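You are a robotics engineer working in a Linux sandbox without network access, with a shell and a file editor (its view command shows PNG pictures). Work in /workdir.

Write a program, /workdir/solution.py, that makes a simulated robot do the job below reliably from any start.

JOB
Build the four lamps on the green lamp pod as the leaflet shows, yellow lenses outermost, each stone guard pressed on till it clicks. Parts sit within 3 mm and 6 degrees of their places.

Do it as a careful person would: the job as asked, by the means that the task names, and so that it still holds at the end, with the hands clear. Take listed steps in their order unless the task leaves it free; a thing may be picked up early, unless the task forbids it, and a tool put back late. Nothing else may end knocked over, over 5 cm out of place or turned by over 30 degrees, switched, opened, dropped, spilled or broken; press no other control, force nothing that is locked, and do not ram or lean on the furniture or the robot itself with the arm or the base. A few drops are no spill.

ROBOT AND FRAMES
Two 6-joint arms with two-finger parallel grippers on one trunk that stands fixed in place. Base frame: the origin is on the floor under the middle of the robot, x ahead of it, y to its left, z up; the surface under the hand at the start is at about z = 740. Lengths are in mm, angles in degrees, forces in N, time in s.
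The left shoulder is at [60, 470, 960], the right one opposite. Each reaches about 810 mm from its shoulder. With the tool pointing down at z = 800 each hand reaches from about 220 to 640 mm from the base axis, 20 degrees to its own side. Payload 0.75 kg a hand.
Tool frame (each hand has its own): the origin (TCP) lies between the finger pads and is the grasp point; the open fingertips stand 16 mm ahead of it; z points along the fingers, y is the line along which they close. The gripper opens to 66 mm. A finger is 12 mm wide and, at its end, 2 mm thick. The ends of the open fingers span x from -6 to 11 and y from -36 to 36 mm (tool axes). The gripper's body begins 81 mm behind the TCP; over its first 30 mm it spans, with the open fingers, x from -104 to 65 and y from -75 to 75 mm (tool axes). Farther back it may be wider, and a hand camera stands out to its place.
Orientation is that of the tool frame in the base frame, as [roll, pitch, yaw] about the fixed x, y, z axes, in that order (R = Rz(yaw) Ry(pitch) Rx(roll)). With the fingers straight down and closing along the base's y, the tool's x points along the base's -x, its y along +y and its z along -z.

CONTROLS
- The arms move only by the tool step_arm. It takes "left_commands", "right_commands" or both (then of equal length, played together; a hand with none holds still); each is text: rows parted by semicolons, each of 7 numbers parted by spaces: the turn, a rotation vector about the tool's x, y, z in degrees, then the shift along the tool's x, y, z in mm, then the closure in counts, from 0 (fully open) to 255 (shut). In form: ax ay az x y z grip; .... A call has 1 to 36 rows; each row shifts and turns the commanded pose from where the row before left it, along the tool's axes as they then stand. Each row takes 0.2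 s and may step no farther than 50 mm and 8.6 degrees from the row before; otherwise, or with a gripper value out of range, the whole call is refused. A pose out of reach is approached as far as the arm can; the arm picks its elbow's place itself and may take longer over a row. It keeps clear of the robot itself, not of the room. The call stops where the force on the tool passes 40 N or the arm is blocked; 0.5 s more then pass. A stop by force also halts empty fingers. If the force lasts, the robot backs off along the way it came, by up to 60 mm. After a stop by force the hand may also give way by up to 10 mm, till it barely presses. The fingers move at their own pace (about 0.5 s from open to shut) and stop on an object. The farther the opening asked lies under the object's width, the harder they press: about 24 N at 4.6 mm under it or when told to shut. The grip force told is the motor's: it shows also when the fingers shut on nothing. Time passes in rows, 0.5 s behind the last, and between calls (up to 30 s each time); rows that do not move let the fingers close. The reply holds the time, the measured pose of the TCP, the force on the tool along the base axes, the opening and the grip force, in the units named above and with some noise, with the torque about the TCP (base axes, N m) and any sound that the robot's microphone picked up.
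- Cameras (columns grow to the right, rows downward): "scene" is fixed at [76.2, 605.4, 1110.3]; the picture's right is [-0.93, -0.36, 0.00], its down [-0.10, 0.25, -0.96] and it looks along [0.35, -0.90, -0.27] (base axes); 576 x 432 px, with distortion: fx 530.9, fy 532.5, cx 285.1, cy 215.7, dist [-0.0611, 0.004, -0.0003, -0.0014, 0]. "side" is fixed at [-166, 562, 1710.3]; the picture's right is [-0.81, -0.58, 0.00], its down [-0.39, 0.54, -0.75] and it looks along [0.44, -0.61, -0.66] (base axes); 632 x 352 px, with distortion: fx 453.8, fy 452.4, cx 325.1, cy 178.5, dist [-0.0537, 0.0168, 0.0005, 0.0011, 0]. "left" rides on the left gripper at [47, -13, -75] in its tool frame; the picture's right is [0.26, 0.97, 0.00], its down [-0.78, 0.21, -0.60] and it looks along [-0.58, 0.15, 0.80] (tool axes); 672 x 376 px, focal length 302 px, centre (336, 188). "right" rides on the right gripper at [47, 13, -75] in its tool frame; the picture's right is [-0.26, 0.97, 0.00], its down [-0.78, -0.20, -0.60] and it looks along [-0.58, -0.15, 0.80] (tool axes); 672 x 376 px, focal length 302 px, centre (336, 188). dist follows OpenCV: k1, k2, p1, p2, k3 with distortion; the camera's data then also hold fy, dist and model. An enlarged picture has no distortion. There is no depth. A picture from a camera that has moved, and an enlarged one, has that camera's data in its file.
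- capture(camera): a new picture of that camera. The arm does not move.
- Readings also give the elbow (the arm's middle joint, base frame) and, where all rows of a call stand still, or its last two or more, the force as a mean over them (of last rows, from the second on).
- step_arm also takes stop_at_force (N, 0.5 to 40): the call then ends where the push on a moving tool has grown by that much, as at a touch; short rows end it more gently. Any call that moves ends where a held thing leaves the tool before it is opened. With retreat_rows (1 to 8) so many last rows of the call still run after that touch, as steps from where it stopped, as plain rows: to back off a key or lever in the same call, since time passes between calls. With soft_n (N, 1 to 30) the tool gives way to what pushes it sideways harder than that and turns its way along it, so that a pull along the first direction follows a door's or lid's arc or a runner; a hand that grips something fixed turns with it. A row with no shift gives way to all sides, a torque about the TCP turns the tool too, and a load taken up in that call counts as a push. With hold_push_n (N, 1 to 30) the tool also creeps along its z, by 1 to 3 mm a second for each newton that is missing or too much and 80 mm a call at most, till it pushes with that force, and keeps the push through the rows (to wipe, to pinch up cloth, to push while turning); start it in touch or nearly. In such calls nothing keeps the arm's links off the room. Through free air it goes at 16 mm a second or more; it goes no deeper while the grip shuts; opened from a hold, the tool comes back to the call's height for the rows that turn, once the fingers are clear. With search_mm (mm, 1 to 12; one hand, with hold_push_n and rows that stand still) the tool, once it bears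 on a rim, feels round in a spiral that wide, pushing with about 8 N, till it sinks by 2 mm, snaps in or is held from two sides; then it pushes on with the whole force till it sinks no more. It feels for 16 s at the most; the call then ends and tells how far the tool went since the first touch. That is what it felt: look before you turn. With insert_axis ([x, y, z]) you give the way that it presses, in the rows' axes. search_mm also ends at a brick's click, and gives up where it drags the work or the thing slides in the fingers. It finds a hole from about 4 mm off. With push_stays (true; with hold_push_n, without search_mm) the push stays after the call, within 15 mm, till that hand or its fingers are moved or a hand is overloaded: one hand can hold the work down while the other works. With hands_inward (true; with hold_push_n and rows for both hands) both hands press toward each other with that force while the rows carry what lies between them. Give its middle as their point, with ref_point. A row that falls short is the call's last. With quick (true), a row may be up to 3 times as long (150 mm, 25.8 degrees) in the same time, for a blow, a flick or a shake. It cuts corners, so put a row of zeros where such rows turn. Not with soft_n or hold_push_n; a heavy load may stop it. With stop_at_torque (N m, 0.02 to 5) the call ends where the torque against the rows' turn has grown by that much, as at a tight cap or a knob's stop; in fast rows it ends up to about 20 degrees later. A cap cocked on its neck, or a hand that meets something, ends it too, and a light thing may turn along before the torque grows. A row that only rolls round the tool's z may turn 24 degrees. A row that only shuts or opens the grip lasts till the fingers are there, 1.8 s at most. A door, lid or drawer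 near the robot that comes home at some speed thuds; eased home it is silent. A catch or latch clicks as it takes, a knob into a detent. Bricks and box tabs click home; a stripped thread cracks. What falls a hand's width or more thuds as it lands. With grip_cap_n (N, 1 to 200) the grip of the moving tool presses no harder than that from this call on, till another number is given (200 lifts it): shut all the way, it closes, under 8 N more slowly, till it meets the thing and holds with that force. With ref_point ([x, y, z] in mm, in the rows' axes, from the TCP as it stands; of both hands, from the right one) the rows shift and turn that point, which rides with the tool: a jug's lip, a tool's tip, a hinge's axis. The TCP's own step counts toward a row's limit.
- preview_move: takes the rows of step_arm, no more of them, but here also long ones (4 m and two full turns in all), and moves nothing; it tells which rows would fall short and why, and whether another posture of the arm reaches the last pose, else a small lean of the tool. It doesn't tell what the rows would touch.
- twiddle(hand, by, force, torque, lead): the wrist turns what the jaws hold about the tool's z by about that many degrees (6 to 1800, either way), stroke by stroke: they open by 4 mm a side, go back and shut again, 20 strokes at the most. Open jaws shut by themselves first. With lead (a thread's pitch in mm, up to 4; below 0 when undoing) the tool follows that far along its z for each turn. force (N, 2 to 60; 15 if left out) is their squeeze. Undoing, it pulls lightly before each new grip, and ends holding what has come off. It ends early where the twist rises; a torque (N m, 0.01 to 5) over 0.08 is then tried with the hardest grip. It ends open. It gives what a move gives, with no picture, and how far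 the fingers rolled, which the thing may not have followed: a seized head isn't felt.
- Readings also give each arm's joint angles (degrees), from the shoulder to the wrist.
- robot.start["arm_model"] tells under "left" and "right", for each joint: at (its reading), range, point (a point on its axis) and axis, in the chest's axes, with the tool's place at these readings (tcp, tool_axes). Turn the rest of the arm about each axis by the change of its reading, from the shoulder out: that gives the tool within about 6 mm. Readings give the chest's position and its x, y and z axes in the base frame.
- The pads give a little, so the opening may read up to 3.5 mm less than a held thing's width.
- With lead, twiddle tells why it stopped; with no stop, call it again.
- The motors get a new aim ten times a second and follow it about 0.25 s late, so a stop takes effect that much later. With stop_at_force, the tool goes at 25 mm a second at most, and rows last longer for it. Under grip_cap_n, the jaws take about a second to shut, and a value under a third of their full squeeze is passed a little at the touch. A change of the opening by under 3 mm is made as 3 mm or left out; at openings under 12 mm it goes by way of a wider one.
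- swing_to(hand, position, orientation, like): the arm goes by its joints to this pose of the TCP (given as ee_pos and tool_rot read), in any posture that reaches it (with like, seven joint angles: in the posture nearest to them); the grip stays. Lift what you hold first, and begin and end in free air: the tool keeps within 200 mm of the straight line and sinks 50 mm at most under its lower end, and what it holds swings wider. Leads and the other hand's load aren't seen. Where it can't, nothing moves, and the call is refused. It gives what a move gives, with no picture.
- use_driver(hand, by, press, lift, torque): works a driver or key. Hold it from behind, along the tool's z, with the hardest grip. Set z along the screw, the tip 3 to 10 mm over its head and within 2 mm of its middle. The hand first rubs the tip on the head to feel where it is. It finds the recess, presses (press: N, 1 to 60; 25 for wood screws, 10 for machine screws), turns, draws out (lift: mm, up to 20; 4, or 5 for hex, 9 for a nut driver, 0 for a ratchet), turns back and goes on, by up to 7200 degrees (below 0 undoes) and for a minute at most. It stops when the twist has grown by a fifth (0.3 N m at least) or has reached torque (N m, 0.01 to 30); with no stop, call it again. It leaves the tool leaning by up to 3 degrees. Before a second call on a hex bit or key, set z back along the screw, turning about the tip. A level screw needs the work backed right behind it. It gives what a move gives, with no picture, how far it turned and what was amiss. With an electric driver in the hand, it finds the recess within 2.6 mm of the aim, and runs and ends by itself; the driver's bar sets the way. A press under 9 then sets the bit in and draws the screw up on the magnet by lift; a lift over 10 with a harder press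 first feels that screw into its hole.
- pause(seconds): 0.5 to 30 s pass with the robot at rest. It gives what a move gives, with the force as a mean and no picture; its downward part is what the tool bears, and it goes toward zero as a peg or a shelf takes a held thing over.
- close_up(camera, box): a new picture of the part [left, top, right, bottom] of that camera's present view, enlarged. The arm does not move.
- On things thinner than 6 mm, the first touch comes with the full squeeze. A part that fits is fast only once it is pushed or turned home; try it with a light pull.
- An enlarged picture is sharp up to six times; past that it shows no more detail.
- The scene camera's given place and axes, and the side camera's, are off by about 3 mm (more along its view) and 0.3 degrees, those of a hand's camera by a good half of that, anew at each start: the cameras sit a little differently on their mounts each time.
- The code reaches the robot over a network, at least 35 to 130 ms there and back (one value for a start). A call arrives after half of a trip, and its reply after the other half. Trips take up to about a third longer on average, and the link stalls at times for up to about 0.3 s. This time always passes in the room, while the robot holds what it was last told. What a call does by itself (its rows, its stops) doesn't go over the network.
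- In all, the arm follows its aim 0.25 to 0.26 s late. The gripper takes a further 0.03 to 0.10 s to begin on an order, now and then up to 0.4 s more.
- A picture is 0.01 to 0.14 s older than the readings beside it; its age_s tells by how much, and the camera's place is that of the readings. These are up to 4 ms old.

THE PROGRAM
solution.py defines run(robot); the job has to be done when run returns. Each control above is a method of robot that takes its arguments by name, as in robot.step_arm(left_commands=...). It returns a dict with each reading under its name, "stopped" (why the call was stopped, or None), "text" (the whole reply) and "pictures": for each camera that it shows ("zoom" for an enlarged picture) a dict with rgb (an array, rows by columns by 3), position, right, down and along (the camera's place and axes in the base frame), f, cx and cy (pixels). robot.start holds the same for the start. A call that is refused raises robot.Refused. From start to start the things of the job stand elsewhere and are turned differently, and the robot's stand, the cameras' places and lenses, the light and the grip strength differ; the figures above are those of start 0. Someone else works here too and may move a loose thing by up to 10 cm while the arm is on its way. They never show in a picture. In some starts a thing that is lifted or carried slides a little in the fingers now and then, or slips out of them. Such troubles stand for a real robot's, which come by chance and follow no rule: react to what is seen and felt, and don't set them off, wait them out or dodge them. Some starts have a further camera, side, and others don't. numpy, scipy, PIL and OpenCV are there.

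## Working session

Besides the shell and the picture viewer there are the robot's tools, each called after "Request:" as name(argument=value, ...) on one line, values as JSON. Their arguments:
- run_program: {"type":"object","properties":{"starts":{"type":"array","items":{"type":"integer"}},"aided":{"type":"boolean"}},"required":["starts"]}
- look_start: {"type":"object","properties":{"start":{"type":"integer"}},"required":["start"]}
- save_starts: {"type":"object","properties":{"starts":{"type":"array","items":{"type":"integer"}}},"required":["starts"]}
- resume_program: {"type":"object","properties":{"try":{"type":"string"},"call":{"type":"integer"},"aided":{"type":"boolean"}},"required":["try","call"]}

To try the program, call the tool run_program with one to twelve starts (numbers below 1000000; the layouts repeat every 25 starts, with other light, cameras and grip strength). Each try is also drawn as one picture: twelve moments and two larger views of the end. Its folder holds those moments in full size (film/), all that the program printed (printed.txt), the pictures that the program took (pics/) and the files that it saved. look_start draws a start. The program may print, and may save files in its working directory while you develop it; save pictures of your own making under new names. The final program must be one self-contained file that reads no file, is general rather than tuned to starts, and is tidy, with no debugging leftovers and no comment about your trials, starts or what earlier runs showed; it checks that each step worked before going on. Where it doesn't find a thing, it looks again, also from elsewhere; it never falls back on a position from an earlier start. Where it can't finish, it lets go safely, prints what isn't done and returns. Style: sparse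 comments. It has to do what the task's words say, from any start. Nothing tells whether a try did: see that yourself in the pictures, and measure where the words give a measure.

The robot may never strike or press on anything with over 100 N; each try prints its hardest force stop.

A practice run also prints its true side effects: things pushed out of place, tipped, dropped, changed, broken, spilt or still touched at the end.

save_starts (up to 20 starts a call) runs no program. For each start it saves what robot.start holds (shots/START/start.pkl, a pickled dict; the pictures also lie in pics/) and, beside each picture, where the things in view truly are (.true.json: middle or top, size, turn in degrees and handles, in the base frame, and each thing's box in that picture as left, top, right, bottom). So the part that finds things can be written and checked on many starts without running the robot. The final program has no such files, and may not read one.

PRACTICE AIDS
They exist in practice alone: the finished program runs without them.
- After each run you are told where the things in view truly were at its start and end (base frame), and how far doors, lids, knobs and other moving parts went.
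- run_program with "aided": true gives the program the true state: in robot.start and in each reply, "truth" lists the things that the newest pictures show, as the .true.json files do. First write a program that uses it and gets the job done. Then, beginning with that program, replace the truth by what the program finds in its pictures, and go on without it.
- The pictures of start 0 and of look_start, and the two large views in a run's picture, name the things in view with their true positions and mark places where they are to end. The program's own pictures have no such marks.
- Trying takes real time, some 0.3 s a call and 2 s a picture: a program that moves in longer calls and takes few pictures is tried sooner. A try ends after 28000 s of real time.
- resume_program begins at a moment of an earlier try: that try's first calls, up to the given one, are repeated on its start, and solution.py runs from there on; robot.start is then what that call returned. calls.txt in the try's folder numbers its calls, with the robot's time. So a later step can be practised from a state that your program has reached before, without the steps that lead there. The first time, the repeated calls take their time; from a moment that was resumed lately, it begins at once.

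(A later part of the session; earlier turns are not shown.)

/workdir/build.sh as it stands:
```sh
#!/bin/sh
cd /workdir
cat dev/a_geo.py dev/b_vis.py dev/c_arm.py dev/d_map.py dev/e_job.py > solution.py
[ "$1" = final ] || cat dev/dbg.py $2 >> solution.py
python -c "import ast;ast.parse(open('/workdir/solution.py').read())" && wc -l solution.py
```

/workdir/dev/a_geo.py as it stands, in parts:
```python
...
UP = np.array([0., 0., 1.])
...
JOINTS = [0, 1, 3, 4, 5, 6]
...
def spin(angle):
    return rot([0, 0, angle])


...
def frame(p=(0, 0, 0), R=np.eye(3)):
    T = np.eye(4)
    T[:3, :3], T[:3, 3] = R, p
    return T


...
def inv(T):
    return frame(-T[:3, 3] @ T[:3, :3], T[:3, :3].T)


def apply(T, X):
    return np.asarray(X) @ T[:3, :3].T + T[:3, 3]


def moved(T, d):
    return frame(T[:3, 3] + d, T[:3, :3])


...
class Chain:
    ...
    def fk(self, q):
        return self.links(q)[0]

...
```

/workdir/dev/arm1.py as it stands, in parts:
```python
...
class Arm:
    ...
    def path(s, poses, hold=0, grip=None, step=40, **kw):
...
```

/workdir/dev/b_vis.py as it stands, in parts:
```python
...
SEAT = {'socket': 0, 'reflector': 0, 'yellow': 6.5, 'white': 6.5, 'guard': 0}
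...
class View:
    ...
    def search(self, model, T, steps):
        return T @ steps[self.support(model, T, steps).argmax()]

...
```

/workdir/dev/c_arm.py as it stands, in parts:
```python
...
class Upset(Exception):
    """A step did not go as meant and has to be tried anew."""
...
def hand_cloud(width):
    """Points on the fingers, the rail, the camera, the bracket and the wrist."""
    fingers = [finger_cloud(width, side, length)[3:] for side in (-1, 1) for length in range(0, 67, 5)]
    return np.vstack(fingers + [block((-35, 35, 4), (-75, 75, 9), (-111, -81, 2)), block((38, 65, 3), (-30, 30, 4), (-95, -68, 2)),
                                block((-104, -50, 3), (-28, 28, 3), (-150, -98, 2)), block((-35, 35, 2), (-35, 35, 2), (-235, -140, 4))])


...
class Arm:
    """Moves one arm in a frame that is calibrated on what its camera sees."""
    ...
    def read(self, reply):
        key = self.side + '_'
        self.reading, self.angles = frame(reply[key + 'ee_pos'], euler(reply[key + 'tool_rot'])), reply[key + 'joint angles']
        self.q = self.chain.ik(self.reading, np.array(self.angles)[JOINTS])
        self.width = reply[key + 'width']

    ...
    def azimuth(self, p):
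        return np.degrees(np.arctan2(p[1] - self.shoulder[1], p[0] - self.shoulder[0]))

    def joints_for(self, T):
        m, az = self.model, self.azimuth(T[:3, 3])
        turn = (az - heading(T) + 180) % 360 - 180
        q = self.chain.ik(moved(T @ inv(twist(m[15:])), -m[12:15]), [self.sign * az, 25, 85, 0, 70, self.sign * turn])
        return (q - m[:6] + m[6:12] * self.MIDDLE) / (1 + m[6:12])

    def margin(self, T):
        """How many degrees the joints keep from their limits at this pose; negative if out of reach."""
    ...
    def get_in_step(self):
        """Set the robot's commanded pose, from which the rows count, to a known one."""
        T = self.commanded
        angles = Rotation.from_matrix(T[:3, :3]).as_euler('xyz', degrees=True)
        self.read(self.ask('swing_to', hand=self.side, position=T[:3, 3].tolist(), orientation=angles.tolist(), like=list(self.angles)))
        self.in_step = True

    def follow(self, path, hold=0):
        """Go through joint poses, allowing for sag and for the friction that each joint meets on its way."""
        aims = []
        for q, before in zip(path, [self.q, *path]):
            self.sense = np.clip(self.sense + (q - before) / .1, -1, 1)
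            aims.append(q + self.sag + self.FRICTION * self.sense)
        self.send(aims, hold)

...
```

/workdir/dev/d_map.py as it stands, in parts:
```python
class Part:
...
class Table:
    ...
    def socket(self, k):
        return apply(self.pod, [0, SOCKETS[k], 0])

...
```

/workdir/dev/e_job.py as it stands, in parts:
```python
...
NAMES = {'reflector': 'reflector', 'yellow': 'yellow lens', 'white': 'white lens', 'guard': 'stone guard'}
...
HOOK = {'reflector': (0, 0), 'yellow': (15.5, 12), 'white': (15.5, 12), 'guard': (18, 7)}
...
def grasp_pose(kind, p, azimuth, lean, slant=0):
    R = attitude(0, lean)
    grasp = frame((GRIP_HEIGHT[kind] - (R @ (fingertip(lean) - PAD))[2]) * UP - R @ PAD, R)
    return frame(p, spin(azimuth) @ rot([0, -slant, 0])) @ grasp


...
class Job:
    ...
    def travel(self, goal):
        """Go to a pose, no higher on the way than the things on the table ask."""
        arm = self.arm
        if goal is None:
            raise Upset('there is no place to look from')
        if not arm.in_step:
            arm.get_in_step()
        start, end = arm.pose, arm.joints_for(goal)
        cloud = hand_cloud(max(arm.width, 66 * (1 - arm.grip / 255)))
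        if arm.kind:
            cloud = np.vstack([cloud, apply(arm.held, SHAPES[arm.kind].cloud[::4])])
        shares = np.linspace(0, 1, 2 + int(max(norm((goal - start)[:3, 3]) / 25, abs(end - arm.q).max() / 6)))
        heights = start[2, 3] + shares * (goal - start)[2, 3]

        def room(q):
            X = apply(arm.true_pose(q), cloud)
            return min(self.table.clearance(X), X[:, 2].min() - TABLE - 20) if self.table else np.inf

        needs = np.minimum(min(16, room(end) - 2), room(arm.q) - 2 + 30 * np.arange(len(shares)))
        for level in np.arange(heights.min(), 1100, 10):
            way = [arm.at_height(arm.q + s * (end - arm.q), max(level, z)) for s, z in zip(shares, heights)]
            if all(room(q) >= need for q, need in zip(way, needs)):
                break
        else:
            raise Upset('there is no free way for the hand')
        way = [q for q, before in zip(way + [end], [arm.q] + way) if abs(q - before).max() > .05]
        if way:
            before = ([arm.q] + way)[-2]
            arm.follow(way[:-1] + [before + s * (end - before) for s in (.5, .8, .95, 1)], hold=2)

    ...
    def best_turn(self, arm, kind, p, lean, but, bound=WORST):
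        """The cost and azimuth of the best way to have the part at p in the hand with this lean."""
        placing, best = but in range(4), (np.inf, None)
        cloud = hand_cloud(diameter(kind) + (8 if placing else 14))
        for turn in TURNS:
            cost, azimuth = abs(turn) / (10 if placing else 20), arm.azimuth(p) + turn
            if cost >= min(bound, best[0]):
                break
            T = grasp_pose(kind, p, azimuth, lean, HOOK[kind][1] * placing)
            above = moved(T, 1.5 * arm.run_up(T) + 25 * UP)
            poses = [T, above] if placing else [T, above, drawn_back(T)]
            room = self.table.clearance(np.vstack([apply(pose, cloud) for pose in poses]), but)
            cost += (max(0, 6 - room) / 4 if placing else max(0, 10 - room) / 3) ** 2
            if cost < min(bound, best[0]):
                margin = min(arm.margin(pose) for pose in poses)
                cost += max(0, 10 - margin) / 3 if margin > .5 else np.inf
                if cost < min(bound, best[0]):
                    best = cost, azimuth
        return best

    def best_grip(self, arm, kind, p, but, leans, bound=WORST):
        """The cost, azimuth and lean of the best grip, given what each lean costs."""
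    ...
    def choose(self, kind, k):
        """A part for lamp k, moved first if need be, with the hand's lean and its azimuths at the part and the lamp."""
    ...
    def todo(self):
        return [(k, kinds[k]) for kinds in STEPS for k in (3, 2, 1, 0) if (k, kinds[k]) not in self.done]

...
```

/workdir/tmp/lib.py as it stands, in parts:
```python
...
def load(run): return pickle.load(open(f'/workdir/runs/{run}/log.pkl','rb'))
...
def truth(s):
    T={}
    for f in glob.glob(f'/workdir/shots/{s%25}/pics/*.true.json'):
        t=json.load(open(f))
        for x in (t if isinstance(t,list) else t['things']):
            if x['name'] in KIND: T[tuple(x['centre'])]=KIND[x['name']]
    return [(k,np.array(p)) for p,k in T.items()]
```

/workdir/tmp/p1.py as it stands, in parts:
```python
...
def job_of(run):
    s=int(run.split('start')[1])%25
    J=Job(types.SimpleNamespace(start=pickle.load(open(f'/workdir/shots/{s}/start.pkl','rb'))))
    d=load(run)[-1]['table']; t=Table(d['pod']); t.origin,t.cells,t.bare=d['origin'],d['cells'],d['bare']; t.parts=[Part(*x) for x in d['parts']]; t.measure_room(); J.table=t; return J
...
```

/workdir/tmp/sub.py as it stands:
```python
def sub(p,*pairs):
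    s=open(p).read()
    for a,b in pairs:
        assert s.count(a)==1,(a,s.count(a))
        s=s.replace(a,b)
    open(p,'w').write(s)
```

```bash
cd /workdir && cat tmp/lib.py; ls -d runs/03[0-8]* | tr '\n' ' '; ls shots | tr '\n' ' '; python - <<'E'
import glob,pickle,collections
have=collections.defaultdict(list)
for d in sorted(glob.glob('runs/0[23]*_start*')):
    import os
    if os.path.exists(d+'/log.pkl'): have[int(d.split('start')[1])%25].append(d.split('/')[1])
for k in sorted(have): print(k,have[k][-3:])
E
```

```text
import sys,glob
for f in ('a_geo','b_vis','c_arm','d_map','e_job','dbg'): exec(open(f'/workdir/dev/{f}.py').read())
sys.path[:0]=['/workdir/tmp']; from mont import tile
def load(run): return pickle.load(open(f'/workdir/runs/{run}/log.pkl','rb'))
def view(l,m=3):
    pic=dict(l['pic']); pic['rgb']=pic['rgb'] if pic['rgb'].ndim==3 else cv2.imdecode(pic['rgb'],1)
    v=View(pic,l['pose'],l['q'])
    for side in (-1,1): v.hide(apply(inv(l['mount']),finger_cloud(l['width'],side)),m)
    return v
def crop(im,v,T,r=130):
    u=(v.project(apply(T,[0,0,8]))*2).astype(int); r=int(v.f/T[2,3]*27*2); return cv2.getRectSubPix(im,(2*r,2*r),(float(u[0]),float(u[1])))

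import json
KIND={'reflector':'reflector','yellow lamp lens':'yellow','white lamp lens':'white','stone guard':'guard'}
def truth(s):
    T={}
    for f in glob.glob(f'/workdir/shots/{s%25}/pics/*.true.json'):
        t=json.load(open(f))
        for x in (t if isinstance(t,list) else t['things']):
            if x['name'] in KIND: T[tuple(x['centre'])]=KIND[x['name']]
    return [(k,np.array(p)) for p,k in T.items()]
runs/030_start1 runs/030_start12 runs/030_start2 runs/030_start4 runs/031_start40 runs/031_start42 runs/031_start44 runs/031_start45 runs/031_start46 runs/031_start47 runs/031_start48 runs/031_start49 runs/032_start45 runs/032_start51 runs/032_start52 runs/032_start53 runs/032_start54 runs/032_start55 runs/032_start62 runs/032_start70 runs/033_start51 runs/033_start62 runs/034_start56 runs/034_start57 runs/034_start58 runs/034_start59 runs/034_start60 runs/034_start87 runs/035_start12 runs/035_start57 runs/035_start87 runs/036_start57 runs/036_start87 runs/037_start57 runs/038_start57 runs/038_start87 0 1 10 11 12 13 14 15 16 17 18 19 2 20 21 22 23 24 3 4 5 6 7 8 9 0 ['022_start0', '024_start0']
1 ['030_start1', '032_start51', '033_start51']
2 ['030_start2', '032_start52']
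3 ['022_start3', '024_start3', '032_start53']
4 ['021_start4', '030_start4', '032_start54']
5 ['025_start5', '032_start55']
6 ['020_start6', '034_start56']
7 ['035_start57', '036_start57', '038_start57']
8 ['034_start58']
9 ['027_start9', '028_start9', '034_start59']
10 ['028_start10', '029_start10', '034_start60']
11 ['022_start11', '024_start11']
12 ['035_start87', '036_start87', '038_start87']
13 ['027_start13', '028_start13', '029_start13']
14 ['025_start14']
15 ['031_start40']
16 ['022_start16', '024_start16', '025_start16']
17 ['031_start42']
18 ['022_start18', '024_start18']
19 ['031_start44']
20 ['031_start45', '032_start45', '032_start70']
21 ['031_start46']
22 ['031_start47']
23 ['031_start48']
24 ['031_start49']
```

```bash
cd /workdir && nproc && cat > tmp/p2.py <<'E'
exec(open('/workdir/tmp/p1.py').read().split("if __name__")[0])
RUNS={0:'024_start0',1:'032_start51',2:'032_start52',3:'032_start53',4:'032_start54',5:'032_start55',6:'034_start56',7:'034_start57',8:'034_start58',9:'034_start59',10:'034_start60',11:'024_start11',12:'034_start87',13:'029_start13',14:'025_start14',15:'031_start40',16:'025_start16',17:'031_start42',18:'024_start18',19:'031_start44',20:'032_start70',21:'031_start46',22:'031_start47',23:'031_start48',24:'031_start49'}
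def sim(s):
    J=job_of(RUNS[s]); out=[]; t=J.table
    J.use=lambda arm: setattr(J,'arm',arm)
    def q2(arm,kind,p,az,lean,sl=0): return arm.joints_for(grasp_pose(kind,p,az,lean,sl))[2]
    def pick(part,az,lean):
        out.append('%s%s@(%d,%d) l%d t%d q%.0f'%(J.arm.side[0].upper(),part.kind[0],*part.p[:2],lean,az-J.arm.azimuth(part.p),q2(J.arm,part.kind,part.p,az,lean))); t.parts.remove(part); J.arm.kind=part.kind; J.arm.held=inv(grasp_pose(part.kind,part.p,az,lean))@frame(part.p,spin(az))
    J.pick=pick; J.set_down=lambda T: out.append('down q%.0f'%J.arm.joints_for(T)[2])
    def rescue(kind,T): raise Upset('rescue needed')
    J.rescue=rescue
    low=[]
    for k,kind in J.todo():
        try: part,lean,az,az2=J.choose(kind,k)
        except Upset as u: out.append('UPSET %s %s %d'%(u,kind,k)); break
        a=q2(J.right,kind,part.p,az,lean); b=q2(J.right,kind,t.socket(k)+SEAT[kind]*UP,az2,lean,HOOK[kind][1])
        if min(a,b)<45: out.append('[%s%d l%d q%.0f/%.0f]'%(kind[0],k,lean,a,b))
        t.parts.remove(part); t.tops[k]=kind
    return '%d pod %s '%(s,t.pod[:2,3])+' '.join(out)
if __name__=='__main__':
    from multiprocessing import Pool
    def safe(s):
        try: return sim(s)
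        except Exception as e: return '%d ERR %r'%(s,e)
    with Pool(4) as p:
        for r in p.imap(safe,[int(a) for a in sys.argv[1:]] or range(25)): print(r,flush=True)
E
OMP_NUM_THREADS=1 timeout 550 python tmp/p2.py
```

```text
2
0 pod [ 506.7 -151.6] UPSET no reflector was found within reach reflector 3
1 pod [ 467.1 -159.4] 
2 pod [ 460.4 -147.4] UPSET rescue needed reflector 0
3 pod [ 558.6 -151.2] [r2 l8 q74/45] Lr@(390,138) l12 t15 q101 down q87 Lw@(459,81) l0 t-30 q56 down q61
4 pod [ 516.8 -156. ] 
5 pod [ 562.9 -153.5] Lr@(563,48) l24 t15 q47 down q86
6 pod [ 558.3 -144.2] [r2 l8 q130/42] UPSET no reflector was found within reach reflector 1
7 pod [ 562.4 -147.1] UPSET no reflector was found within reach reflector 3
8 pod [ 565.7 -174.5] 
9 pod [ 521.8 -165.5] Lr@(508,45) l12 t0 q47 down q62 [w1 l12 q43/94]
10 pod [ 521.5 -150. ] 
11 pod [ 562.3 -157.9] [r2 l8 q98/45] Lr@(574,76) l20 t-29 q38 down q65
12 pod [ 664.  -152.5] [r3 l40 q59/37] [r1 l24 q93/40] [y3 l28 q76/39] Ly@(601,47) l36 t30 q40 down q59 [g3 l32 q64/37] [g2 l24 q99/40] [g1 l16 q116/38] [g0 l12 q113/44]
13 pod [ 569.5 -161.4] [r0 l28 q44/92] Ly@(549,-5) l32 t0 q48 down q72
14 pod [ 511.8 -153.3] Lw@(553,26) l28 t0 q52 down q71
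15 pod [ 524.3 -167.7] 
16 pod [ 470.2 -161.6] [r1 l-24 q92/41] UPSET no reflector was found within reach reflector 0
17 pod [ 462.4 -164.7] 
18 pod [ 457.6 -196.6] [r0 l-20 q39/74]
19 pod [ 557.5 -151.8] [r0 l28 q36/94]
20 pod [ 565.3 -146.3] [r1 l28 q43/83] Lr@(540,55) l16 t0 q45 down q96
21 pod [ 517.  -144.7] Lr@(523,64) l16 t0 q56 down q68
22 pod [ 569.  -166.7] UPSET no reflector was found within reach reflector 3
23 pod [ 514.6 -151.8] Lr@(542,40) l20 t0 q47 down q87 UPSET no reflector was found within reach reflector 0
24 pod [ 508.  -157.6] [r0 l24 q42/103]
```

```bash
cd /workdir && python - <<'E'
s=open('tmp/p2.py').read()
s=s.replace("J=job_of(RUNS[s]); out=[]; t=J.table","J=job_of(RUNS[s]); out=[]; t=J.table\n    if len(t.parts)<12: t.parts=[Part(k,np.r_[p[:2],740.]) for k,p in truth(s)]; out.append('(truth %d)'%len(t.parts))")
s=s.replace("Pool(4)","Pool(2)")
s=s.replace("def sim(s):","import os\nLIM=float(os.environ.get('LIM',8))\nexec('class _A:\\n'+__import__('re').search(r'    def margin.*?\\n\\n',open('/workdir/dev/c_arm.py').read(),16).group(0).replace('q[2] - 8','q[2] - LIM')); Arm.margin=_A.margin\ndef sim(s):")
open('tmp/p2.py','w').write(s)
E
OMP_NUM_THREADS=1 timeout 250 python tmp/p2.py 0 2 6 7 16 22 23; echo; LIM=28 OMP_NUM_THREADS=1 timeout 300 python tmp/p2.py
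```

```text
0 pod [ 506.7 -151.6] (truth 12) Lr@(566,116) l16 t30 q51 down q69 Lw@(520,15) l24 t0 q54 down q73
2 pod [ 460.4 -147.4] UPSET rescue needed reflector 0
6 pod [ 558.3 -144.2] (truth 12) [w1 l16 q44/85] Ly@(564,-13) l36 t-15 q43 down q63
7 pod [ 562.4 -147.1] (truth 12) [r0 l28 q42/92] Ly@(601,65) l24 t0 q35 down q57 Lg@(531,-3) l32 t0 q57 down q56
16 pod [ 470.2 -161.6] (truth 12) Ly@(461,63) l4 t-15 q56 down q69
22 pod [ 569.  -166.7] (truth 12) [r2 l8 q87/44] Ly@(536,50) l16 t-29 q39 down q57
23 pod [ 514.6 -151.8] (truth 12) Lr@(550,37) l28 t15 q55 down q74

0 pod [ 506.7 -151.6] (truth 12) Lr@(566,116) l16 t30 q51 down q69 Lw@(520,15) l24 t0 q54 down q73
1 pod [ 467.1 -159.4] 
2 pod [ 460.4 -147.4] UPSET rescue needed reflector 0
3 pod [ 558.6 -151.2] [r2 l8 q74/45] Lr@(390,138) l12 t15 q101 down q87 Lw@(459,81) l0 t-30 q56 down q61
4 pod [ 516.8 -156. ] 
5 pod [ 562.9 -153.5] Lr@(563,48) l24 t15 q47 down q86
6 pod [ 558.3 -144.2] (truth 12) [w1 l16 q44/85] Ly@(564,-13) l36 t-15 q43 down q63
7 pod [ 562.4 -147.1] (truth 12) [r0 l28 q42/92] Ly@(601,65) l24 t0 q35 down q57 Lg@(531,-3) l32 t0 q57 down q56
8 pod [ 565.7 -174.5] 
9 pod [ 521.8 -165.5] Lr@(508,45) l12 t0 q47 down q62 [w1 l12 q43/94]
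10 pod [ 521.5 -150. ] 
11 pod [ 562.3 -157.9] [r2 l8 q98/45] Lr@(574,76) l20 t-29 q38 down q65
12 pod [ 664.  -152.5] [r3 l40 q59/37] [r1 l24 q93/40] [y3 l28 q76/39] Ly@(601,47) l36 t30 q40 down q59 [g3 l32 q64/37] [g2 l24 q99/40] [g1 l16 q116/38] [g0 l12 q113/44]
13 pod [ 569.5 -161.4] [r0 l28 q44/92] Ly@(549,-5) l32 t0 q48 down q72
14 pod [ 511.8 -153.3] Lw@(553,26) l28 t0 q52 down q71
15 pod [ 524.3 -167.7] 
16 pod [ 470.2 -161.6] (truth 12) Ly@(461,63) l4 t-15 q56 down q69
17 pod [ 462.4 -164.7] 
18 pod [ 457.6 -196.6] Rr@(206,56) l-16 t-60 q45 down q59
19 pod [ 557.5 -151.8] [r0 l28 q36/94]
20 pod [ 565.3 -146.3] [r1 l28 q43/83] Lr@(540,55) l16 t0 q45 down q96
21 pod [ 517.  -144.7] Lr@(523,64) l16 t0 q56 down q68
22 pod [ 569.  -166.7] (truth 12) [r2 l8 q87/44] Ly@(536,50) l16 t-29 q39 down q57
23 pod [ 514.6 -151.8] (truth 12) Lr@(550,37) l28 t15 q55 down q74
24 pod [ 508.  -157.6] [r0 l24 q42/103]
```

```bash
cd /workdir && grep -n -E "calibrated|pick left|glide|UPSET|grasp at" runs/038_start57/log.txt | grep -B1 -A14 "calibrated left" | cut -c1-190 | head -60; grep -E "calibrated left" runs/03[245]*/log.txt | cut -c1-140; python - <<'E'
import pickle
s=pickle.load(open('/workdir/shots/7/start.pkl','rb'))
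print(s['arm_model']['left']['range'], s['arm_model']['left']['point'], s['arm_model']['left']['at'])
E
```

```text
216:UPSET there is no place to look from call 246
217: calibrated left [-0.4  0.1  0.5  0.4 -0.4 -2.8] 6 [ 559.4 -148.4  760.     0.     0.     1.9]
218:  pick left yellow [590.1  75.6 737.9] turn 0 lean 20
220:   grasp at [591.3  73.8 760.9] turn 0 lean 20
221:UPSET the hand did not reach its place call 252
222:      glide left [ 7.4  1.8 27.9] sag [  18. -156.  -75.] q [36.7 70.9 21.8] F [ 8.8 -5.9 -1.5]
223:      glide left [ 7.6 -0.2 30.2] sag [  14. -206.    1.] q [37.  71.3 20.5] F [-0.6 -0.9 -0.6]
224:      glide left [ 3.2 -0.3 19.7] sag [   8. -117. -214.] q [37.  69.8 25.4] F [-3.9  2.3 -1.8]
225:      glide left [10.7  0.5 42.2] sag [  12. -185.  -12.] q [36.9 71.2 18.7] F [-8.8  6.2  1.5]
234:  pick left yellow [589.9  75.1 738.2] turn 45 lean 40
236:   grasp at [588.7  71.5 759.4] turn 45 lean 40
237:      glide left [-1.4  1.3 -5.4] sag [  11. -145.    1.] q [45.8 68.7 38.7] F [-13.6  11.8   3.2]
238:      glide left [-1.4 -0.6 -1.2] sag [   6. -135.  -29.] q [46.  67.8 39.9] F [-12.6  11.8   3.6]
239:      glide left [ 1.  -0.2  1.6] sag [   1. -143.    0.] q [46.  68.  39.1] F [-13.   12.8   3.6]
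245:   grasp at [441.6 -87.3 757.8] turn -0 lean 4
261:travel miss [-0.1 -0.2 -1.6] [1.3 1.2 3.4] [ 3.1  3.8 11.6] glides [2 2 1 1 3 1 1 3 1 1]
runs/032_start45/log.txt: calibrated left [-0.2 -0.5  0.8  0.5 -1.8 -1.1] 6 [ 565.1 -147.5  760.     0.     0.     1. ]
runs/032_start53/log.txt: calibrated left [-0.2 -0.7  0.6  1.4 -0.3 -1.7] 6 [ 558.4 -151.9  760.     0.     0.     0.5]
runs/032_start55/log.txt: calibrated left [-0.3 -0.2  0.8  0.5 -0.4  2.5] 6 [ 561.9 -154.1  760.     0.     0.     0.6]
runs/032_start62/log.txt: calibrated left [ 1.  -0.1  0.3 -3.2 -0.3  2.4] 6 [ 665.3 -153.4  760.     0.     0.     1. ]
runs/032_start70/log.txt: calibrated left [-0.5 -0.6  0.4  0.7 -1.6 -1. ] 6 [ 564.8 -147.   760.     0.     0.     1.2]
runs/034_start56/log.txt: calibrated left [-0.6 -0.5  0.4  0.1 -0.1 -1.7] 6 [ 559.4 -140.9  760.     0.     0.     2.2]
runs/034_start57/log.txt: calibrated left [-0.4  0.2  0.7  0.4 -0.5 -2.8] 6 [ 560.1 -148.7  760.     0.     0.     2. ]
runs/034_start87/log.txt: calibrated left [ 0.8 -0.   0.1 -3.1 -0.3  2.3] 6 [ 665.9 -149.4  760.     0.     0.     0.9]
runs/035_start12/log.txt: calibrated left [ 0.6  0.6 -0.2 -3.1 -0.2  2.4] 6 [ 665.6 -152.1  760.     0.     0.     1.3]
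runs/035_start57/log.txt: calibrated left [-0.5 -0.1  0.3  0.5 -0.1 -2.5] 6 [ 559.5 -146.9  760.     0.     0.     1.9]
runs/035_start87/log.txt: calibrated left [ 0.8  0.   0.1 -3.  -0.3  2.3] 6 [ 664.6 -148.3  760.     0.     0.     0.9]
[[-175.0, 175.0], [-104.0, 70.0], [0.0, 0.0], [2.0, 178.0], [-175.0, 175.0], [-105.0, 126.0], [-175.0, 175.0]] [[60.0, 470.0, -48.1], [60.0, 470.0, 0.0], [60.0, 470.0, 0.0], [143.5, 315.7, 250.5], [238.1, 141.0, 273.4], [285.4, 53.6, 284.8], [284.1, 55.6, 180.1]] [61.57, 23.78, 0.0, 59.66, 0.1, 97.87, 61.24]
```

```bash
cd /workdir && cat > tmp/p3.py <<'E'
exec(open('/workdir/tmp/p1.py').read().split("if __name__")[0])
J=job_of('034_start57'); A=J.left
print(A.shoulder, J.right.shoulder)
for m in ([0]*6,[-0.4,0.1,0.5,0.4,-0.4,-2.8]):
  A.model[:6]=m
  for p in ([590.1,75.6,740],[590.1,75.6,737.9],[601,65,740],[593,72,738]):
    p=np.array(p,float)
    for lean in (20,24,32,40):
        T=grasp_pose('yellow',p,A.azimuth(p),lean); print(p,lean,A.joints_for(T),'%.1f'%A.margin(T),end=' | ')
    print()
E
python tmp/p3.py | cut -c1-330; grep -n "survey" runs/03[458]_start57/log.txt | head -5
```

```text
[ 60.1 470.  960.1] [  60.1 -470.   960.1]
[590.1  75.6 740. ] 20 [36.6 67.6 36.3  0.  56.1 -0.1] 2.4 | [590.1  75.6 740. ] 24 [36.6 63.3 46.2  0.  46.5 -0.1] 6.7 | [590.1  75.6 740. ] 32 [36.6 58.  59.8  0.  30.2 -0.1] 12.0 | [590.1  75.6 740. ] 40 [36.6 55.2 69.4  0.  15.4 -0.1] 3.4 | 
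[590.1  75.6 737.9] 20 [36.6 67.9 36.3  0.  55.9 -0.1] 2.1 | [590.1  75.6 737.9] 24 [36.6 63.5 46.2  0.  46.4 -0.1] 6.5 | [590.1  75.6 737.9] 32 [36.6 58.2 59.8  0.  30.  -0.1] 11.8 | [590.1  75.6 737.9] 40 [36.6 55.5 69.4  0.  15.2 -0.1] 3.2 | 
[601.  65. 740.] 20 [36.8 80.2 10.9  0.  69.  -0.1] -99.0 | [601.  65. 740.] 24 [36.8 68.8 35.   0.  52.3 -0.1] 1.2 | [601.  65. 740.] 32 [36.8 61.6 52.4  0.  34.1 -0.1] 8.4 | [601.  65. 740.] 40 [36.8 58.1 63.3  0.  18.7 -0.1] 6.7 | 
[593.  72. 738.] 20 [36.7 70.  32.   0.  58.1 -0.1] 0.0 | [593.  72. 738.] 24 [36.7 64.9 43.3  0.  47.9 -0.1] 5.1 | [593.  72. 738.] 32 [36.7 59.2 57.7  0.  31.1 -0.1] 10.8 | [593.  72. 738.] 40 [36.7 56.3 67.6  0.  16.2 -0.1] 4.2 | 
[590.1  75.6 740. ] 20 [37.  67.5 35.8 -0.4 56.5  2.7] 2.5 | [590.1  75.6 740. ] 24 [37.  63.2 45.7 -0.4 46.9  2.7] 6.8 | [590.1  75.6 740. ] 32 [37.  57.9 59.3 -0.4 30.6  2.7] 12.1 | [590.1  75.6 740. ] 40 [37.  55.1 68.9 -0.4 15.8  2.7] 3.8 | 
[590.1  75.6 737.9] 20 [37.  67.8 35.8 -0.4 56.3  2.7] 2.2 | [590.1  75.6 737.9] 24 [37.  63.4 45.7 -0.4 46.8  2.7] 6.6 | [590.1  75.6 737.9] 32 [37.  58.1 59.3 -0.4 30.4  2.7] 11.9 | [590.1  75.6 737.9] 40 [37.  55.4 68.9 -0.4 15.6  2.7] 3.6 | 
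[601.  65. 740.] 20 [37.2 80.1 10.4 -0.4 69.4  2.7] -99.0 | [601.  65. 740.] 24 [37.2 68.7 34.5 -0.4 52.7  2.7] 1.3 | [601.  65. 740.] 32 [37.2 61.5 51.9 -0.4 34.5  2.7] 8.5 | [601.  65. 740.] 40 [37.2 58.  62.8 -0.4 19.1  2.7] 7.1 | 
[593.  72. 738.] 20 [37.1 69.9 31.5 -0.4 58.5  2.7] 0.1 | [593.  72. 738.] 24 [37.1 64.8 42.8 -0.4 48.3  2.7] 5.2 | [593.  72. 738.] 32 [37.1 59.1 57.2 -0.4 31.5  2.7] 10.9 | [593.  72. 738.] 40 [37.1 56.2 67.1 -0.4 16.6  2.7] 4.6 | 
runs/034_start57/log.txt:38: survey w(562,-341) g(422,-272) r(366,134) y(592,75) g(524,5) r(457,69) g(471,-203) r(451,-35) g(435,-424) y(384,-174) r(363,19) w(319,-70)
runs/034_start57/log.txt:212: survey g(468,-201) g(434,-419) g(424,-277) y(590,74) g(522,5)
runs/035_start57/log.txt:38: survey w(562,-341) g(421,-271) r(365,134) y(591,75) g(524,5) r(456,70) g(470,-203) r(450,-35) g(435,-423) y(383,-174) r(362,19) w(318,-70)
runs/035_start57/log.txt:220: survey g(468,-201) g(421,-271) g(434,-419) y(589,75) g(521,5)
runs/035_start57/log.txt:505: survey g(523,5)
```

```bash
cd /workdir && cat > dev/x9.py <<'E'
def run(robot):
    J = Job(robot); A = J.left; A.get_in_step()
    for q1, q2 in ((30, 60), (45, 60), (50, 50), (55, 45), (60, 40), (62, 37), (64, 35), (66, 35), (67, 32), (64, 28), (60, 25), (55, 25), (50, 60), (30,60)):
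        q = np.array([36.6, q1, q2, 0, 120 - q1 - q2 if q1 > 48 else 40, 0.])
        try:
            A.follow([A.q + s * (q - A.q) for s in (.5, .8, .95, 1)], hold=3)
        except Upset as u:
            print(u); A.get_in_step()
        a = np.array(A.angles)[JOINTS]
        print('want', q[[1, 2, 4]], 'aim', A.aim[[1, 2, 4]], 'q', A.q[[1, 2, 4]], 'angles', a[[1, 2, 4]], 'read-fk(angles)', (A.reading - A.chain.fk(a))[:3, 3] @ spin(-36.6), 'read-cmd', (A.reading - A.commanded)[:3, 3] @ spin(-36.6), 'z %.0f' % A.reading[2, 3])
E
./build.sh x dev/x9.py; cat > /tmp/chk.py <<'E'
exec(open('/workdir/tmp/p1.py').read().split("if __name__")[0])
J=job_of('034_start57'); A=J.left
for q1, q2 in ((30, 60), (45, 60), (50, 50), (55, 45), (60, 40), (62, 37), (64, 35), (66, 35), (67, 32), (64, 28), (60, 25), (55, 25), (50, 60)):
    q = np.array([36.6, q1, q2, 0, 120 - q1 - q2 if q1 > 48 else 40, 0.]); T=A.chain.fk(q); print(q,T[:3,3],apply(T,hand_cloud(66))[:,2].min().round())
E
python /tmp/chk.py
```

```text
1667 solution.py
[36.6 30.  60.   0.  40.   0. ] [ 585.6   79.6 1061.8] 1045.0
[36.6 45.  60.   0.  40.   0. ] [588.9  77.2 888.9] 871.0
[36.6 50.  50.   0.  20.   0. ] [651.4  30.8 955.5] 933.0
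[36.6 55.  45.   0.  20.   0. ] [660.9  23.7 931.5] 909.0
[36.6 60.  40.   0.  20.   0. ] [668.6  18.  906.7] 884.0
[36.6 62.  37.   0.  21.   0. ] [672.   15.5 901.7] 879.0
[36.6 64.  35.   0.  21.   0. ] [674.3  13.8 891.4] 869.0
[36.6 66.  35.   0.  19.   0. ] [674.9  13.4 870.7] 848.0
[36.6 67.  32.   0.  21.   0. ] [677.2  11.6 875.8] 853.0
[36.6 64.  28.   0.  28.   0. ] [677.1  11.7 927.9] 905.0
[36.6 60.  25.   0.  35.   0. ] [671.4  15.9 984.9] 963.0
[36.6 55.  25.   0.  40.   0. ] [ 660.9   23.8 1035.7] 1013.0
[36.6 50.  60.   0.  10.   0. ] [640.5  38.9 904.9] 883.0
```

```bash
cd /workdir && sed -i 's/36\.6/52/g' dev/x9.py && ./build.sh x dev/x9.py
```

```text
1667 solution.py
```

Request:
run_program(starts=[57], aided=true)

```text
start 57: the program ran to its end; ended at 32 s after 15 calls; force stops 0; side effects: none; picture: runs/039_start57/film.png
truly, at the start (base frame, mm): reflector middle [467.0, 64.0, 746.0], turned 76.0 degrees; yellow lamp lens middle [601.0, 65.0, 746.0], turned 61.0 degrees; reflector middle [371.0, 15.0, 746.0], turned -152.0 degrees; white lamp lens middle [325.0, -76.0, 746.0], turned 23.0 degrees; reflector middle [377.0, 131.0, 746.0], turned 20.0 degrees; white lamp lens middle [565.0, -352.0, 746.0], turned 148.0 degrees; reflector middle [460.0, -42.0, 746.0], turned -148.0 degrees; yellow lamp lens middle [388.0, -181.0, 746.0], turned -126.0 degrees; stone guard middle [435.0, -429.0, 750.0], turned 49.0 degrees; stone guard middle [474.0, -211.0, 750.0], turned 161.0 degrees; stone guard middle [531.0, -3.0, 750.0], turned -162.0 degrees; stone guard middle [426.0, -280.0, 750.0], turned 83.0 degrees; red terminal middle [467.0, 145.0, 767.0], turned -90.0 degrees; black terminal middle [513.0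, 145.0, 767.0], turned -90.0 degrees; green cell middle [455.0, 227.0, 759.0], turned -90.0 degrees; terminal board middle [512.0, 145.0, 746.0], turned -90.0 degrees
truly, at the end (base frame, mm): reflector middle [467.0, 64.0, 746.0], turned 76.0 degrees; yellow lamp lens middle [601.0, 65.0, 746.0], turned 61.0 degrees; reflector middle [371.0, 15.0, 746.0], turned -152.0 degrees; white lamp lens middle [325.0, -76.0, 746.0], turned 23.0 degrees; reflector middle [377.0, 131.0, 746.0], turned 20.0 degrees; white lamp lens middle [565.0, -352.0, 746.0], turned 148.0 degrees; reflector middle [460.0, -42.0, 746.0], turned -148.0 degrees; yellow lamp lens middle [388.0, -181.0, 746.0], turned -126.0 degrees; stone guard middle [435.0, -429.0, 750.0], turned 49.0 degrees; stone guard middle [474.0, -211.0, 750.0], turned 161.0 degrees; stone guard middle [531.0, -3.0, 750.0], turned -162.0 degrees; stone guard middle [426.0, -280.0, 750.0], turned 83.0 degrees; lamp pod middle [565.0, -160.0, 755.0], turned -90.0 degrees; red terminal middle [467.0, 145.0, 767.0], turned -90.0 degrees; black terminal middle [513.0, 145.0, 767.0], turned -90.0 degrees; leaflet middle [726.0, -200.0, 873.0], turned -88.0 degrees
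want [30. 60. 40.] aim [29.8 59.1 39.9] q [30.2 60.  40.3] angles [30.2 60.  40.1] read-fk(angles) [-0.3 -0.  -0.4] read-cmd [ -2.   -2.1 -13.8] z 1059
want [45. 60. 40.] aim [44.8 59.2 39.9] q [45.4 59.7 40.2] angles [45.4 59.8 40.1] read-fk(angles) [-0.   0.4 -0.1] read-cmd [ -4.    0.8 -12.4] z 885
want [50. 50. 20.] aim [49.8 49.1 19.9] q [50.5 49.7 20.9] angles [50.5 49.8 20.7] read-fk(angles) [-0.   0.1  0.5] read-cmd [ -3.5   2.3 -17.8] z 949
want [55. 45. 20.] aim [54.8 44.1 19.9] q [55.2 45.1 20.4] angles [55.2 45.2 20.4] read-fk(angles) [ 0.2 -0.   0.6] read-cmd [ -3.9   1.4 -16.3] z 926
want [60. 40. 20.] aim [59.8 39.1 19.9] q [60.3 39.9 20.6] angles [60.3 40.  20.5] read-fk(angles) [ 0.  -0.3 -0. ] read-cmd [ -4.    1.3 -17.1] z 901
want [62. 37. 21.] aim [61.8 36.1 21.1] q [62.6 36.5 21.7] angles [62.5 36.7 21.5] read-fk(angles) [ 0.1 -0.3 -0.1] read-cmd [ -2.9   0.3 -16.4] z 896
want [64. 35. 21.] aim [63.8 34.1 20.9] q [64.5 34.8 21.1] angles [64.6 34.8 21. ] read-fk(angles) [-0.2 -0.4  0.6] read-cmd [ -3.3  -1.  -17.4] z 885
want [66. 35. 19.] aim [65.8 34.7 18.9] q [66.1 36.2 18.7] angles [66.1 36.1 18.8] read-fk(angles) [-0.2 -0.2 -0.8] read-cmd [ -4.5  -2.5 -16.7] z 860
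want [67. 32. 21.] aim [66.8 31.1 21.1] q [67.6 31.5 22. ] angles [67.6 31.7 21.9] read-fk(angles) [0.2 0.  0.9] read-cmd [ -3.9  -2.4 -18.1] z 868
want [64. 28. 28.] aim [62.5 27.1 28.1] q [64.6 28.6 28.1] angles [64.6 28.6 28. ] read-fk(angles) [-0.1  0.7  0.1] read-cmd [ -3.6  -1.3 -41.1] z 915
want [60. 25. 35.] aim [58.5 24.1 35.1] q [60.9 25.5 34.9] angles [61.  25.3 35. ] read-fk(angles) [-0.2 -0.3 -0.6] read-cmd [ -0.    2.3 -44.3] z 968
want [55. 25. 40.] aim [53.5 24.1 40.1] q [56.6 23.1 41.4] angles [56.6 23.  41.4] read-fk(angles) [ 0.  -0.  -0.6] read-cmd [  3.3   3.9 -37. ] z 1026
want [50. 60. 10.] aim [48.5 59.9  9.8] q [50.7 60.  10.3] angles [50.8 60.  10.2] read-fk(angles) [-0.2  0.1  0.3] read-cmd [ -3.3   1.2 -31.6] z 894
want [30. 60. 40.] aim [28.5 59.7 40.1] q [30.4 60.3 40. ] angles [30.4 60.4 39.9] read-fk(angles) [ 0.1 -0.7  0.9] read-cmd [  2.9  -0.9 -25.9] z 1055
```

```bash
cd /workdir && cat tmp/sub.py && python - <<'E'
import sys; sys.path.insert(0,'tmp')
from sub import sub
sub('dev/e_job.py',
("""                cost += max(0, 10 - margin) / 3 if margin > .5 else np.inf
                if cost < min(bound, best[0]):
""","""                cost += max(0, 10 - margin) / 3 if margin > .5 else np.inf
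                # A part may prove to lie a little farther out.
                if not placing and .5 < margin < 10:
                    cost += 4 * (arm.margin(moved(T, spin(arm.azimuth(p)) @ [12, 0, 0])) < 1)
                if cost < min(bound, best[0]):
"""),
("""        arm = self.arm
        hover = (apply""","""        arm = self.arm
        if arm.margin(goal) < -1:
            raise Upset('the %s is too far for this grip' % NAMES[kind])
        hover = (apply"""))
E
sed -i "s/if len(t.parts)<12:/if len(t.parts)<12 or os.environ.get('TRUE'):/" tmp/p2.py; TRUE=1 OMP_NUM_THREADS=1 timeout 500 python tmp/p2.py | cut -c1-220
```

```text
def sub(p,*pairs):
    s=open(p).read()
    for a,b in pairs:
        assert s.count(a)==1,(a,s.count(a))
        s=s.replace(a,b)
    open(p,'w').write(s)
0 pod [ 506.7 -151.6] (truth 12) Lr@(566,116) l16 t30 q51 down q69 Lw@(520,15) l24 t0 q54 down q73
1 pod [ 467.1 -159.4] (truth 12)
2 pod [ 460.4 -147.4] (truth 12) Lr@(214,69) l-20 t60 q89 down q68 Lw@(444,70) l4 t-15 q64 down q61
3 pod [ 558.6 -151.2] (truth 12) [r2 l8 q71/45] Lr@(403,137) l16 t30 q100 down q95 Lw@(472,77) l4 t-29 q56 down q55
4 pod [ 516.8 -156. ] (truth 12)
5 pod [ 562.9 -153.5] (truth 12) Lr@(569,45) l28 t15 q50 down q79
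6 pod [ 558.3 -144.2] (truth 12) [w1 l16 q44/85] Ly@(564,-13) l40 t-15 q50 down q54
7 pod [ 562.4 -147.1] (truth 12) Lr@(377,131) l4 t0 q95 down q86 Ly@(601,65) l36 t30 q48 down q65 Lg@(531,-3) l32 t0 q57 down q56
8 pod [ 565.7 -174.5] (truth 12)
9 pod [ 521.8 -165.5] (truth 12) Lr@(501,59) l12 t-29 q52 down q79
10 pod [ 521.5 -150. ] (truth 12)
11 pod [ 562.3 -157.9] (truth 12) [r2 l8 q96/45] Lr@(582,80) l20 t-15 q41 down q68 [y0 l16 q44/94]
12 pod [ 664.  -152.5] (truth 12) [r3 l40 q59/37] [r1 l24 q93/40] [y3 l28 q77/39] Ly@(604,41) l36 t15 q47 down q60 [g3 l32 q65/37] [g2 l24 q100/40] [g1 l16 q117/38] [g0 l12 q114/44]
13 pod [ 569.5 -161.4] (truth 12) Lr@(402,115) l12 t0 q95 down q93 Ly@(545,-4) l36 t0 q57 down q63
14 pod [ 511.8 -153.3] (truth 12) Lw@(565,23) l32 t0 q53 down q65
15 pod [ 524.3 -167.7] (truth 12)
16 pod [ 470.2 -161.6] (truth 12) Ly@(461,63) l4 t-15 q56 down q69
17 pod [ 462.4 -164.7] (truth 12)
18 pod [ 457.6 -196.6] (truth 12)
19 pod [ 557.5 -151.8] (truth 12) Lr@(532,37) l20 t0 q50 down q61
20 pod [ 565.3 -146.3] (truth 12) Lr@(547,45) l20 t0 q47 down q100
21 pod [ 517.  -144.7] (truth 12) Lr@(532,55) l16 t0 q49 down q70 Lw@(479,-11) l20 t0 q52 down q67
22 pod [ 569.  -166.7] (truth 12) [r2 l8 q87/44]
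23 pod [ 514.6 -151.8] (truth 12) Lr@(550,37) l28 t15 q55 down q74
24 pod [ 508.  -157.6] (truth 12)
```

```bash
cd /workdir && awk '/PUT guard 3/,/PUT guard 2/' runs/034_start87/log.txt | cut -c1-150 | grep -v -E "place |lower" | head -70; cat dev/x6.py; grep -E "BARS 3" runs/03[568]_start{12,87}/log.txt 2>/dev/null| cut -c6-110 | head -50
```

```text
PUT guard 3 call 257 pod [ 666.8 -149.     0.9] t 437
   #60 see_pod [ 667.4 -149.   758.9] tilt 1.2 cov 0.82 0.97
   #60 see_pod [ 668.5 -167.8  757.9] tilt 1.5 cov 0.15 1.00
   #60 see_pod [ 667.4 -129.3  758.4] tilt 1.8 cov 0.15 0.93
   #60 see_pod [ 668.  -202.9  759.6] tilt 0.7 cov 0.45 0.99
   #60 see_pod [666.1 -95.4 759.4] tilt 0.8 cov 0.48 0.89
   #61 aim_at yellow [664.9 -68.6 765.6] tilt 0.1 cov 0.81 0.96
  pick right guard [582.7 -81.  737.7] turn 0 lean 36
   #62 pick guard [581.4 -81.3 740. ] tilt 0.5 cov 0.96 1.00
   grasp at [577.9 -83.9 765.6] turn -0 lean 36
   grasped 40.60 [ 0.5  0.   0.8 -0.5 -0.2  0. ] level 36
   held moved [ 0.1 -0.2 -0.2  0.3  0.4  0. ] #63 [16. 22. 25. 39. 95. 39. 39. 23. 34.]
   #64 check guard [667.7 -66.1 760. ] tilt 0.3 cov 0.74 1.00
   #64 check guard [667.8 -66.  759.8] tilt 0.4 cov 0.74 1.00
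   #65 see_pod [ 667.5 -147.1  759. ] tilt 1.4 cov 0.69 0.92
   #65 see_pod [ 669.9 -158.7  755. ] tilt 5.0 cov 0.15 0.95
   #65 see_pod [ 667.1 -127.5  759.4] tilt 2.7 cov 0.14 0.88
   #65 see_pod [ 668.7 -200.9  758.9] tilt 1.6 cov 0.42 1.00
   #65 see_pod [667.8 -93.4 759.8] tilt 0.2 cov 0.33 0.79
   #66 see_bars guard [667.2 -66.3 760.5] tilt 0.6 cov 0.72 1.00
   BARS 3 [667.2 -66.3 781. ] 2.3 lean 22 podyaw 1.3 0
       press [ 2.5  0.7 28.2] [-16.4  -1.6   3.7] 33.50 0
       press [ 2.6  4.6 18.3] [7.3 0.5 6.6] 33.50 0
   #67 see_bars guard [668.9 -60.3 761.1] tilt 0.5 cov 0.26 0.89
   BARS 3 [665.8 -66.1 781. ] none lean 47 podyaw 1.3 0
       press [ 1.9  4.5 18.3] [-2.1  0.3 10. ] 33.50 0
       press [ 1.1  4.6 18.2] [ 8.6 -1.  15.2] 33.50 0
       press [ 0.1  4.9 17.7] [ 4.1  0.  20.2] 33.50 0
       press [-0.9  5.1 17.5] [-0.9 -0.5 25.7] 33.50 0
       press [-1.3  5.3 17.4] [ 5.9  0.3 29.6] 33.90 0
       press [-1.9  5.5 17.4] [13.2  0.4 32.7] 33.90 0
       press [-0.7  7.3 18.7] [-13.1  -0.1   4.4] 33.50 0
       press [-1.3  8.3 40.6] [14.9  0.6 -4.8] 33.50 0
   #68 see_bars guard [664.2 -67.8 760.5] tilt 0.6 cov 0.71 1.00
   BARS 3 [664.2 -67.8 781. ] 0.3 lean 22 podyaw 1.3 0
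UPSET the stone guard has not clicked call 301
   #69 see_pod [ 665.5 -148.6  759. ] tilt 1.3 cov 0.67 0.97
   #69 see_pod [ 669.4 -157.3  753.5] tilt 2.6 cov 0.15 1.00
   #69 see_pod [ 663.2 -129.6  763.3] tilt 1.9 cov 0.16 0.94
   #69 see_pod [ 667.2 -202.4  758.9] tilt 1.6 cov 0.47 0.99
   #69 see_pod [663.5 -94.9 759.6] tilt 1.5 cov 0.30 0.93
  HUNT guard [666.6 -67.2 761.6] #70 call 303
   examined #72 2 [656.6 -65.2 762. ] -> OK [664.9 -67.7 770.9] tilt 0 cover 0.63 merit 2.23 true
  hunted (array([664.9, -67.7, 760.4]), 'tilt 0')
PUT guard 3 call 311 pod [ 667.4 -148.7    1.8] t 565
   #74 see_pod [ 665.6 -148.4  759.1] tilt 1.2 cov 0.68 0.93
   #74 see_pod [ 668.8 -160.3  754.3] tilt 5.4 cov 0.16 0.96
   #74 see_pod [ 662.5 -139.1  765.2] tilt 2.5 cov 0.16 0.88
   #74 see_pod [ 667.4 -202.3  758.9] tilt 1.3 cov 0.43 1.00
   #74 see_pod [665.4 -94.7 759.7] tilt 0.1 cov 0.32 0.79
   #75 see_pod [ 665.7 -148.7  759.2] tilt 1.5 cov 0.68 0.94
   #75 see_pod [ 670.5 -158.9  752.8] tilt 1.6 cov 0.17 0.98
   #75 see_pod [ 664.7 -129.2  759.3] tilt 4.5 cov 0.17 0.90
   #75 see_pod [ 667.4 -202.5  759.2] tilt 1.6 cov 0.43 1.00
   #75 see_pod [665.5 -95.  759.7] tilt 0.2 cov 0.32 0.81
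   #76 see_bars guard [664.5 -68.  760.4] tilt 0.6 cov 0.72 1.00
   BARS 3 [664.5 -68.  781. ] 0.9 lean 22 podyaw 1.9 0
   #77 see_bars guard [664.7 -68.  760.5] tilt 0.4 cov 0.71 0.96
   BARS 3 [664.7 -68.  781. ] 0.9 lean 48 podyaw 1.9 0
   !! call 323 ['press'] {'heard': 'snap'}
   #78 see_bars guard [663.9 -68.  759.8] tilt 0.7 cov 0.77 1.00
   BARS 3 [663.9 -68.  781. ] 2.9 lean 22 podyaw 1.9 1
PUT guard 2 call 327 pod [ 665.7 -148.7    1.9] t 608

plain_home = Job.press_home
def trials(J, k):
    if k >= 2:
        J.locate_pod()
        for angle in (20, -20, 8, -8, 28, -28) if k == 3 else (20, -20):
            J.go_over(k); top, t0 = J.see_bars(k); got = []
            J.press(top, 34, (5,), angle, lambda: got.append(J.see_bars(k)))
            J.go_over(k); top1, t1 = J.see_bars(k)
            say('   TRIAL ask', angle, 'got %.0f' % ((t0 - t1 + 30) % 60 - 30), 'in place', got[0][1] and '%.0f' % ((t0 - got[0][1] + 30) % 60 - 30), top1 - top)
    plain_home(J, k)
Job.press_home = trials
035_start12/log.txt:   BARS 3 [667.4 -69.1 781. ] 0.1 lean 22 podyaw 1.1 0
035_start12/log.txt:   BARS 3 [666.8 -68.7 781. ] -6.9 lean 48 podyaw 1.1 0
035_start12/log.txt:   BARS 3 [666.9 -68.8 781. ] -5.9 lean 22 podyaw 1.1 0
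035_start12/log.txt:   BARS 3 [666.8 -68.8 781. ] -5.9 lean 22 podyaw 1.1 0
035_start12/log.txt:   BARS 3 [667.5 -69.  781. ] -0.9 lean 48 podyaw 1.1 0
035_start12/log.txt:   BARS 3 [667.6 -68.4 781. ] -1.9 lean 22 podyaw 1.1 0
035_start12/log.txt:   BARS 3 [667.  -68.8 781. ] -0.9 lean 22 podyaw 1.1 0
035_start12/log.txt:   BARS 3 [666.8 -69.1 781. ] -5.9 lean 48 podyaw 1.1 0
035_start12/log.txt:   BARS 3 [667.4 -68.4 781. ] -6.9 lean 21 podyaw 1.1 0
035_start12/log.txt:   BARS 3 [667.2 -68.4 781. ] -6.9 lean 22 podyaw 1.1 0
035_start12/log.txt:   BARS 3 [667.5 -68.9 781. ] -2.9 lean 48 podyaw 1.1 0
035_start12/log.txt:   BARS 3 [667.8 -68.2 781. ] -4.9 lean 22 podyaw 1.1 0
035_start12/log.txt:   BARS 3 [667.5 -68.3 781. ] -4.9 lean 22 podyaw 1.1 0
035_start12/log.txt:   BARS 3 [666.9 -69.2 781. ] -14.9 lean 48 podyaw 1.1 0
035_start12/log.txt:   BARS 3 [666.8 -68.9 781. ] -15.9 lean 22 podyaw 1.1 0
035_start12/log.txt:   BARS 3 [667.1 -69.1 781. ] -15.9 lean 22 podyaw 1.1 0
035_start12/log.txt:   BARS 3 [665.7 -68.5 781. ] none lean 48 podyaw 1.1 0
035_start12/log.txt:   BARS 3 [668.8 -66.4 781. ] 0.1 lean 22 podyaw 1.1 0
035_start12/log.txt:   BARS 3 [669. -66. 781.] -2.4 lean 22 podyaw -1.4 0
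035_start12/log.txt:   BARS 3 [669.2 -66.5 781. ] -1.4 lean 48 podyaw -1.4 0
035_start12/log.txt:   BARS 3 [667.7 -67.3 781. ] -3.4 lean 22 podyaw -1.4 1
035_start87/log.txt:   BARS 3 [666.  -64.3 781. ] 0.7 lean 22 podyaw 0.7 0
035_start87/log.txt:   BARS 3 [665.8 -64.6 781. ] -3.3 lean 47 podyaw 0.7 0
035_start87/log.txt:   BARS 3 [665.7 -64.7 781. ] -3.3 lean 22 podyaw 0.7 0
035_start87/log.txt:   BARS 3 [666.  -64.7 781. ] -2.3 lean 22 podyaw 0.7 0
035_start87/log.txt:   BARS 3 [665.7 -65.  781. ] 6.7 lean 48 podyaw 0.7 0
035_start87/log.txt:   BARS 3 [665.8 -64.5 781. ] 6.7 lean 22 podyaw 0.7 0
035_start87/log.txt:   BARS 3 [665.5 -64.5 781. ] 6.7 lean 22 podyaw 0.7 0
035_start87/log.txt:   BARS 3 [666.1 -64.6 781. ] 4.7 lean 48 podyaw 0.7 0
035_start87/log.txt:   BARS 3 [666.2 -64.2 781. ] 4.7 lean 22 podyaw 0.7 0
035_start87/log.txt:   BARS 3 [666.4 -64.3 781. ] 4.7 lean 22 podyaw 0.7 0
035_start87/log.txt:   BARS 3 [664.3 -64.1 781. ] none lean 47 podyaw 0.7 0
035_start87/log.txt:   BARS 3 [665.8 -64.7 781. ] 1.7 lean 23 podyaw 0.7 0
035_start87/log.txt:   BARS 3 [665.7 -64.6 781. ] 1.7 lean 22 podyaw 0.7 0
035_start87/log.txt:   BARS 3 [665.5 -64.7 781. ] -3.3 lean 47 podyaw 0.7 0
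035_start87/log.txt:   BARS 3 [665.3 -64.4 781. ] -5.3 lean 22 podyaw 0.7 0
035_start87/log.txt:   BARS 3 [665.4 -64.4 781. ] -6.3 lean 22 podyaw 0.7 0
035_start87/log.txt:   BARS 3 [664.3 -64.1 781. ] none lean 47 podyaw 0.7 0
035_start87/log.txt:   BARS 3 [665.2 -65.1 781. ] 2.7 lean 22 podyaw 0.7 0
035_start87/log.txt:   BARS 3 [665.3 -64.9 781. ] 2.7 lean 22 podyaw 0.7 0
035_start87/log.txt:   BARS 3 [665.6 -65.2 781. ] 2.7 lean 48 podyaw 0.7 0
035_start87/log.txt:   BARS 3 [665.5 -64.6 781. ] 2.7 lean 22 podyaw 0.7 1
```

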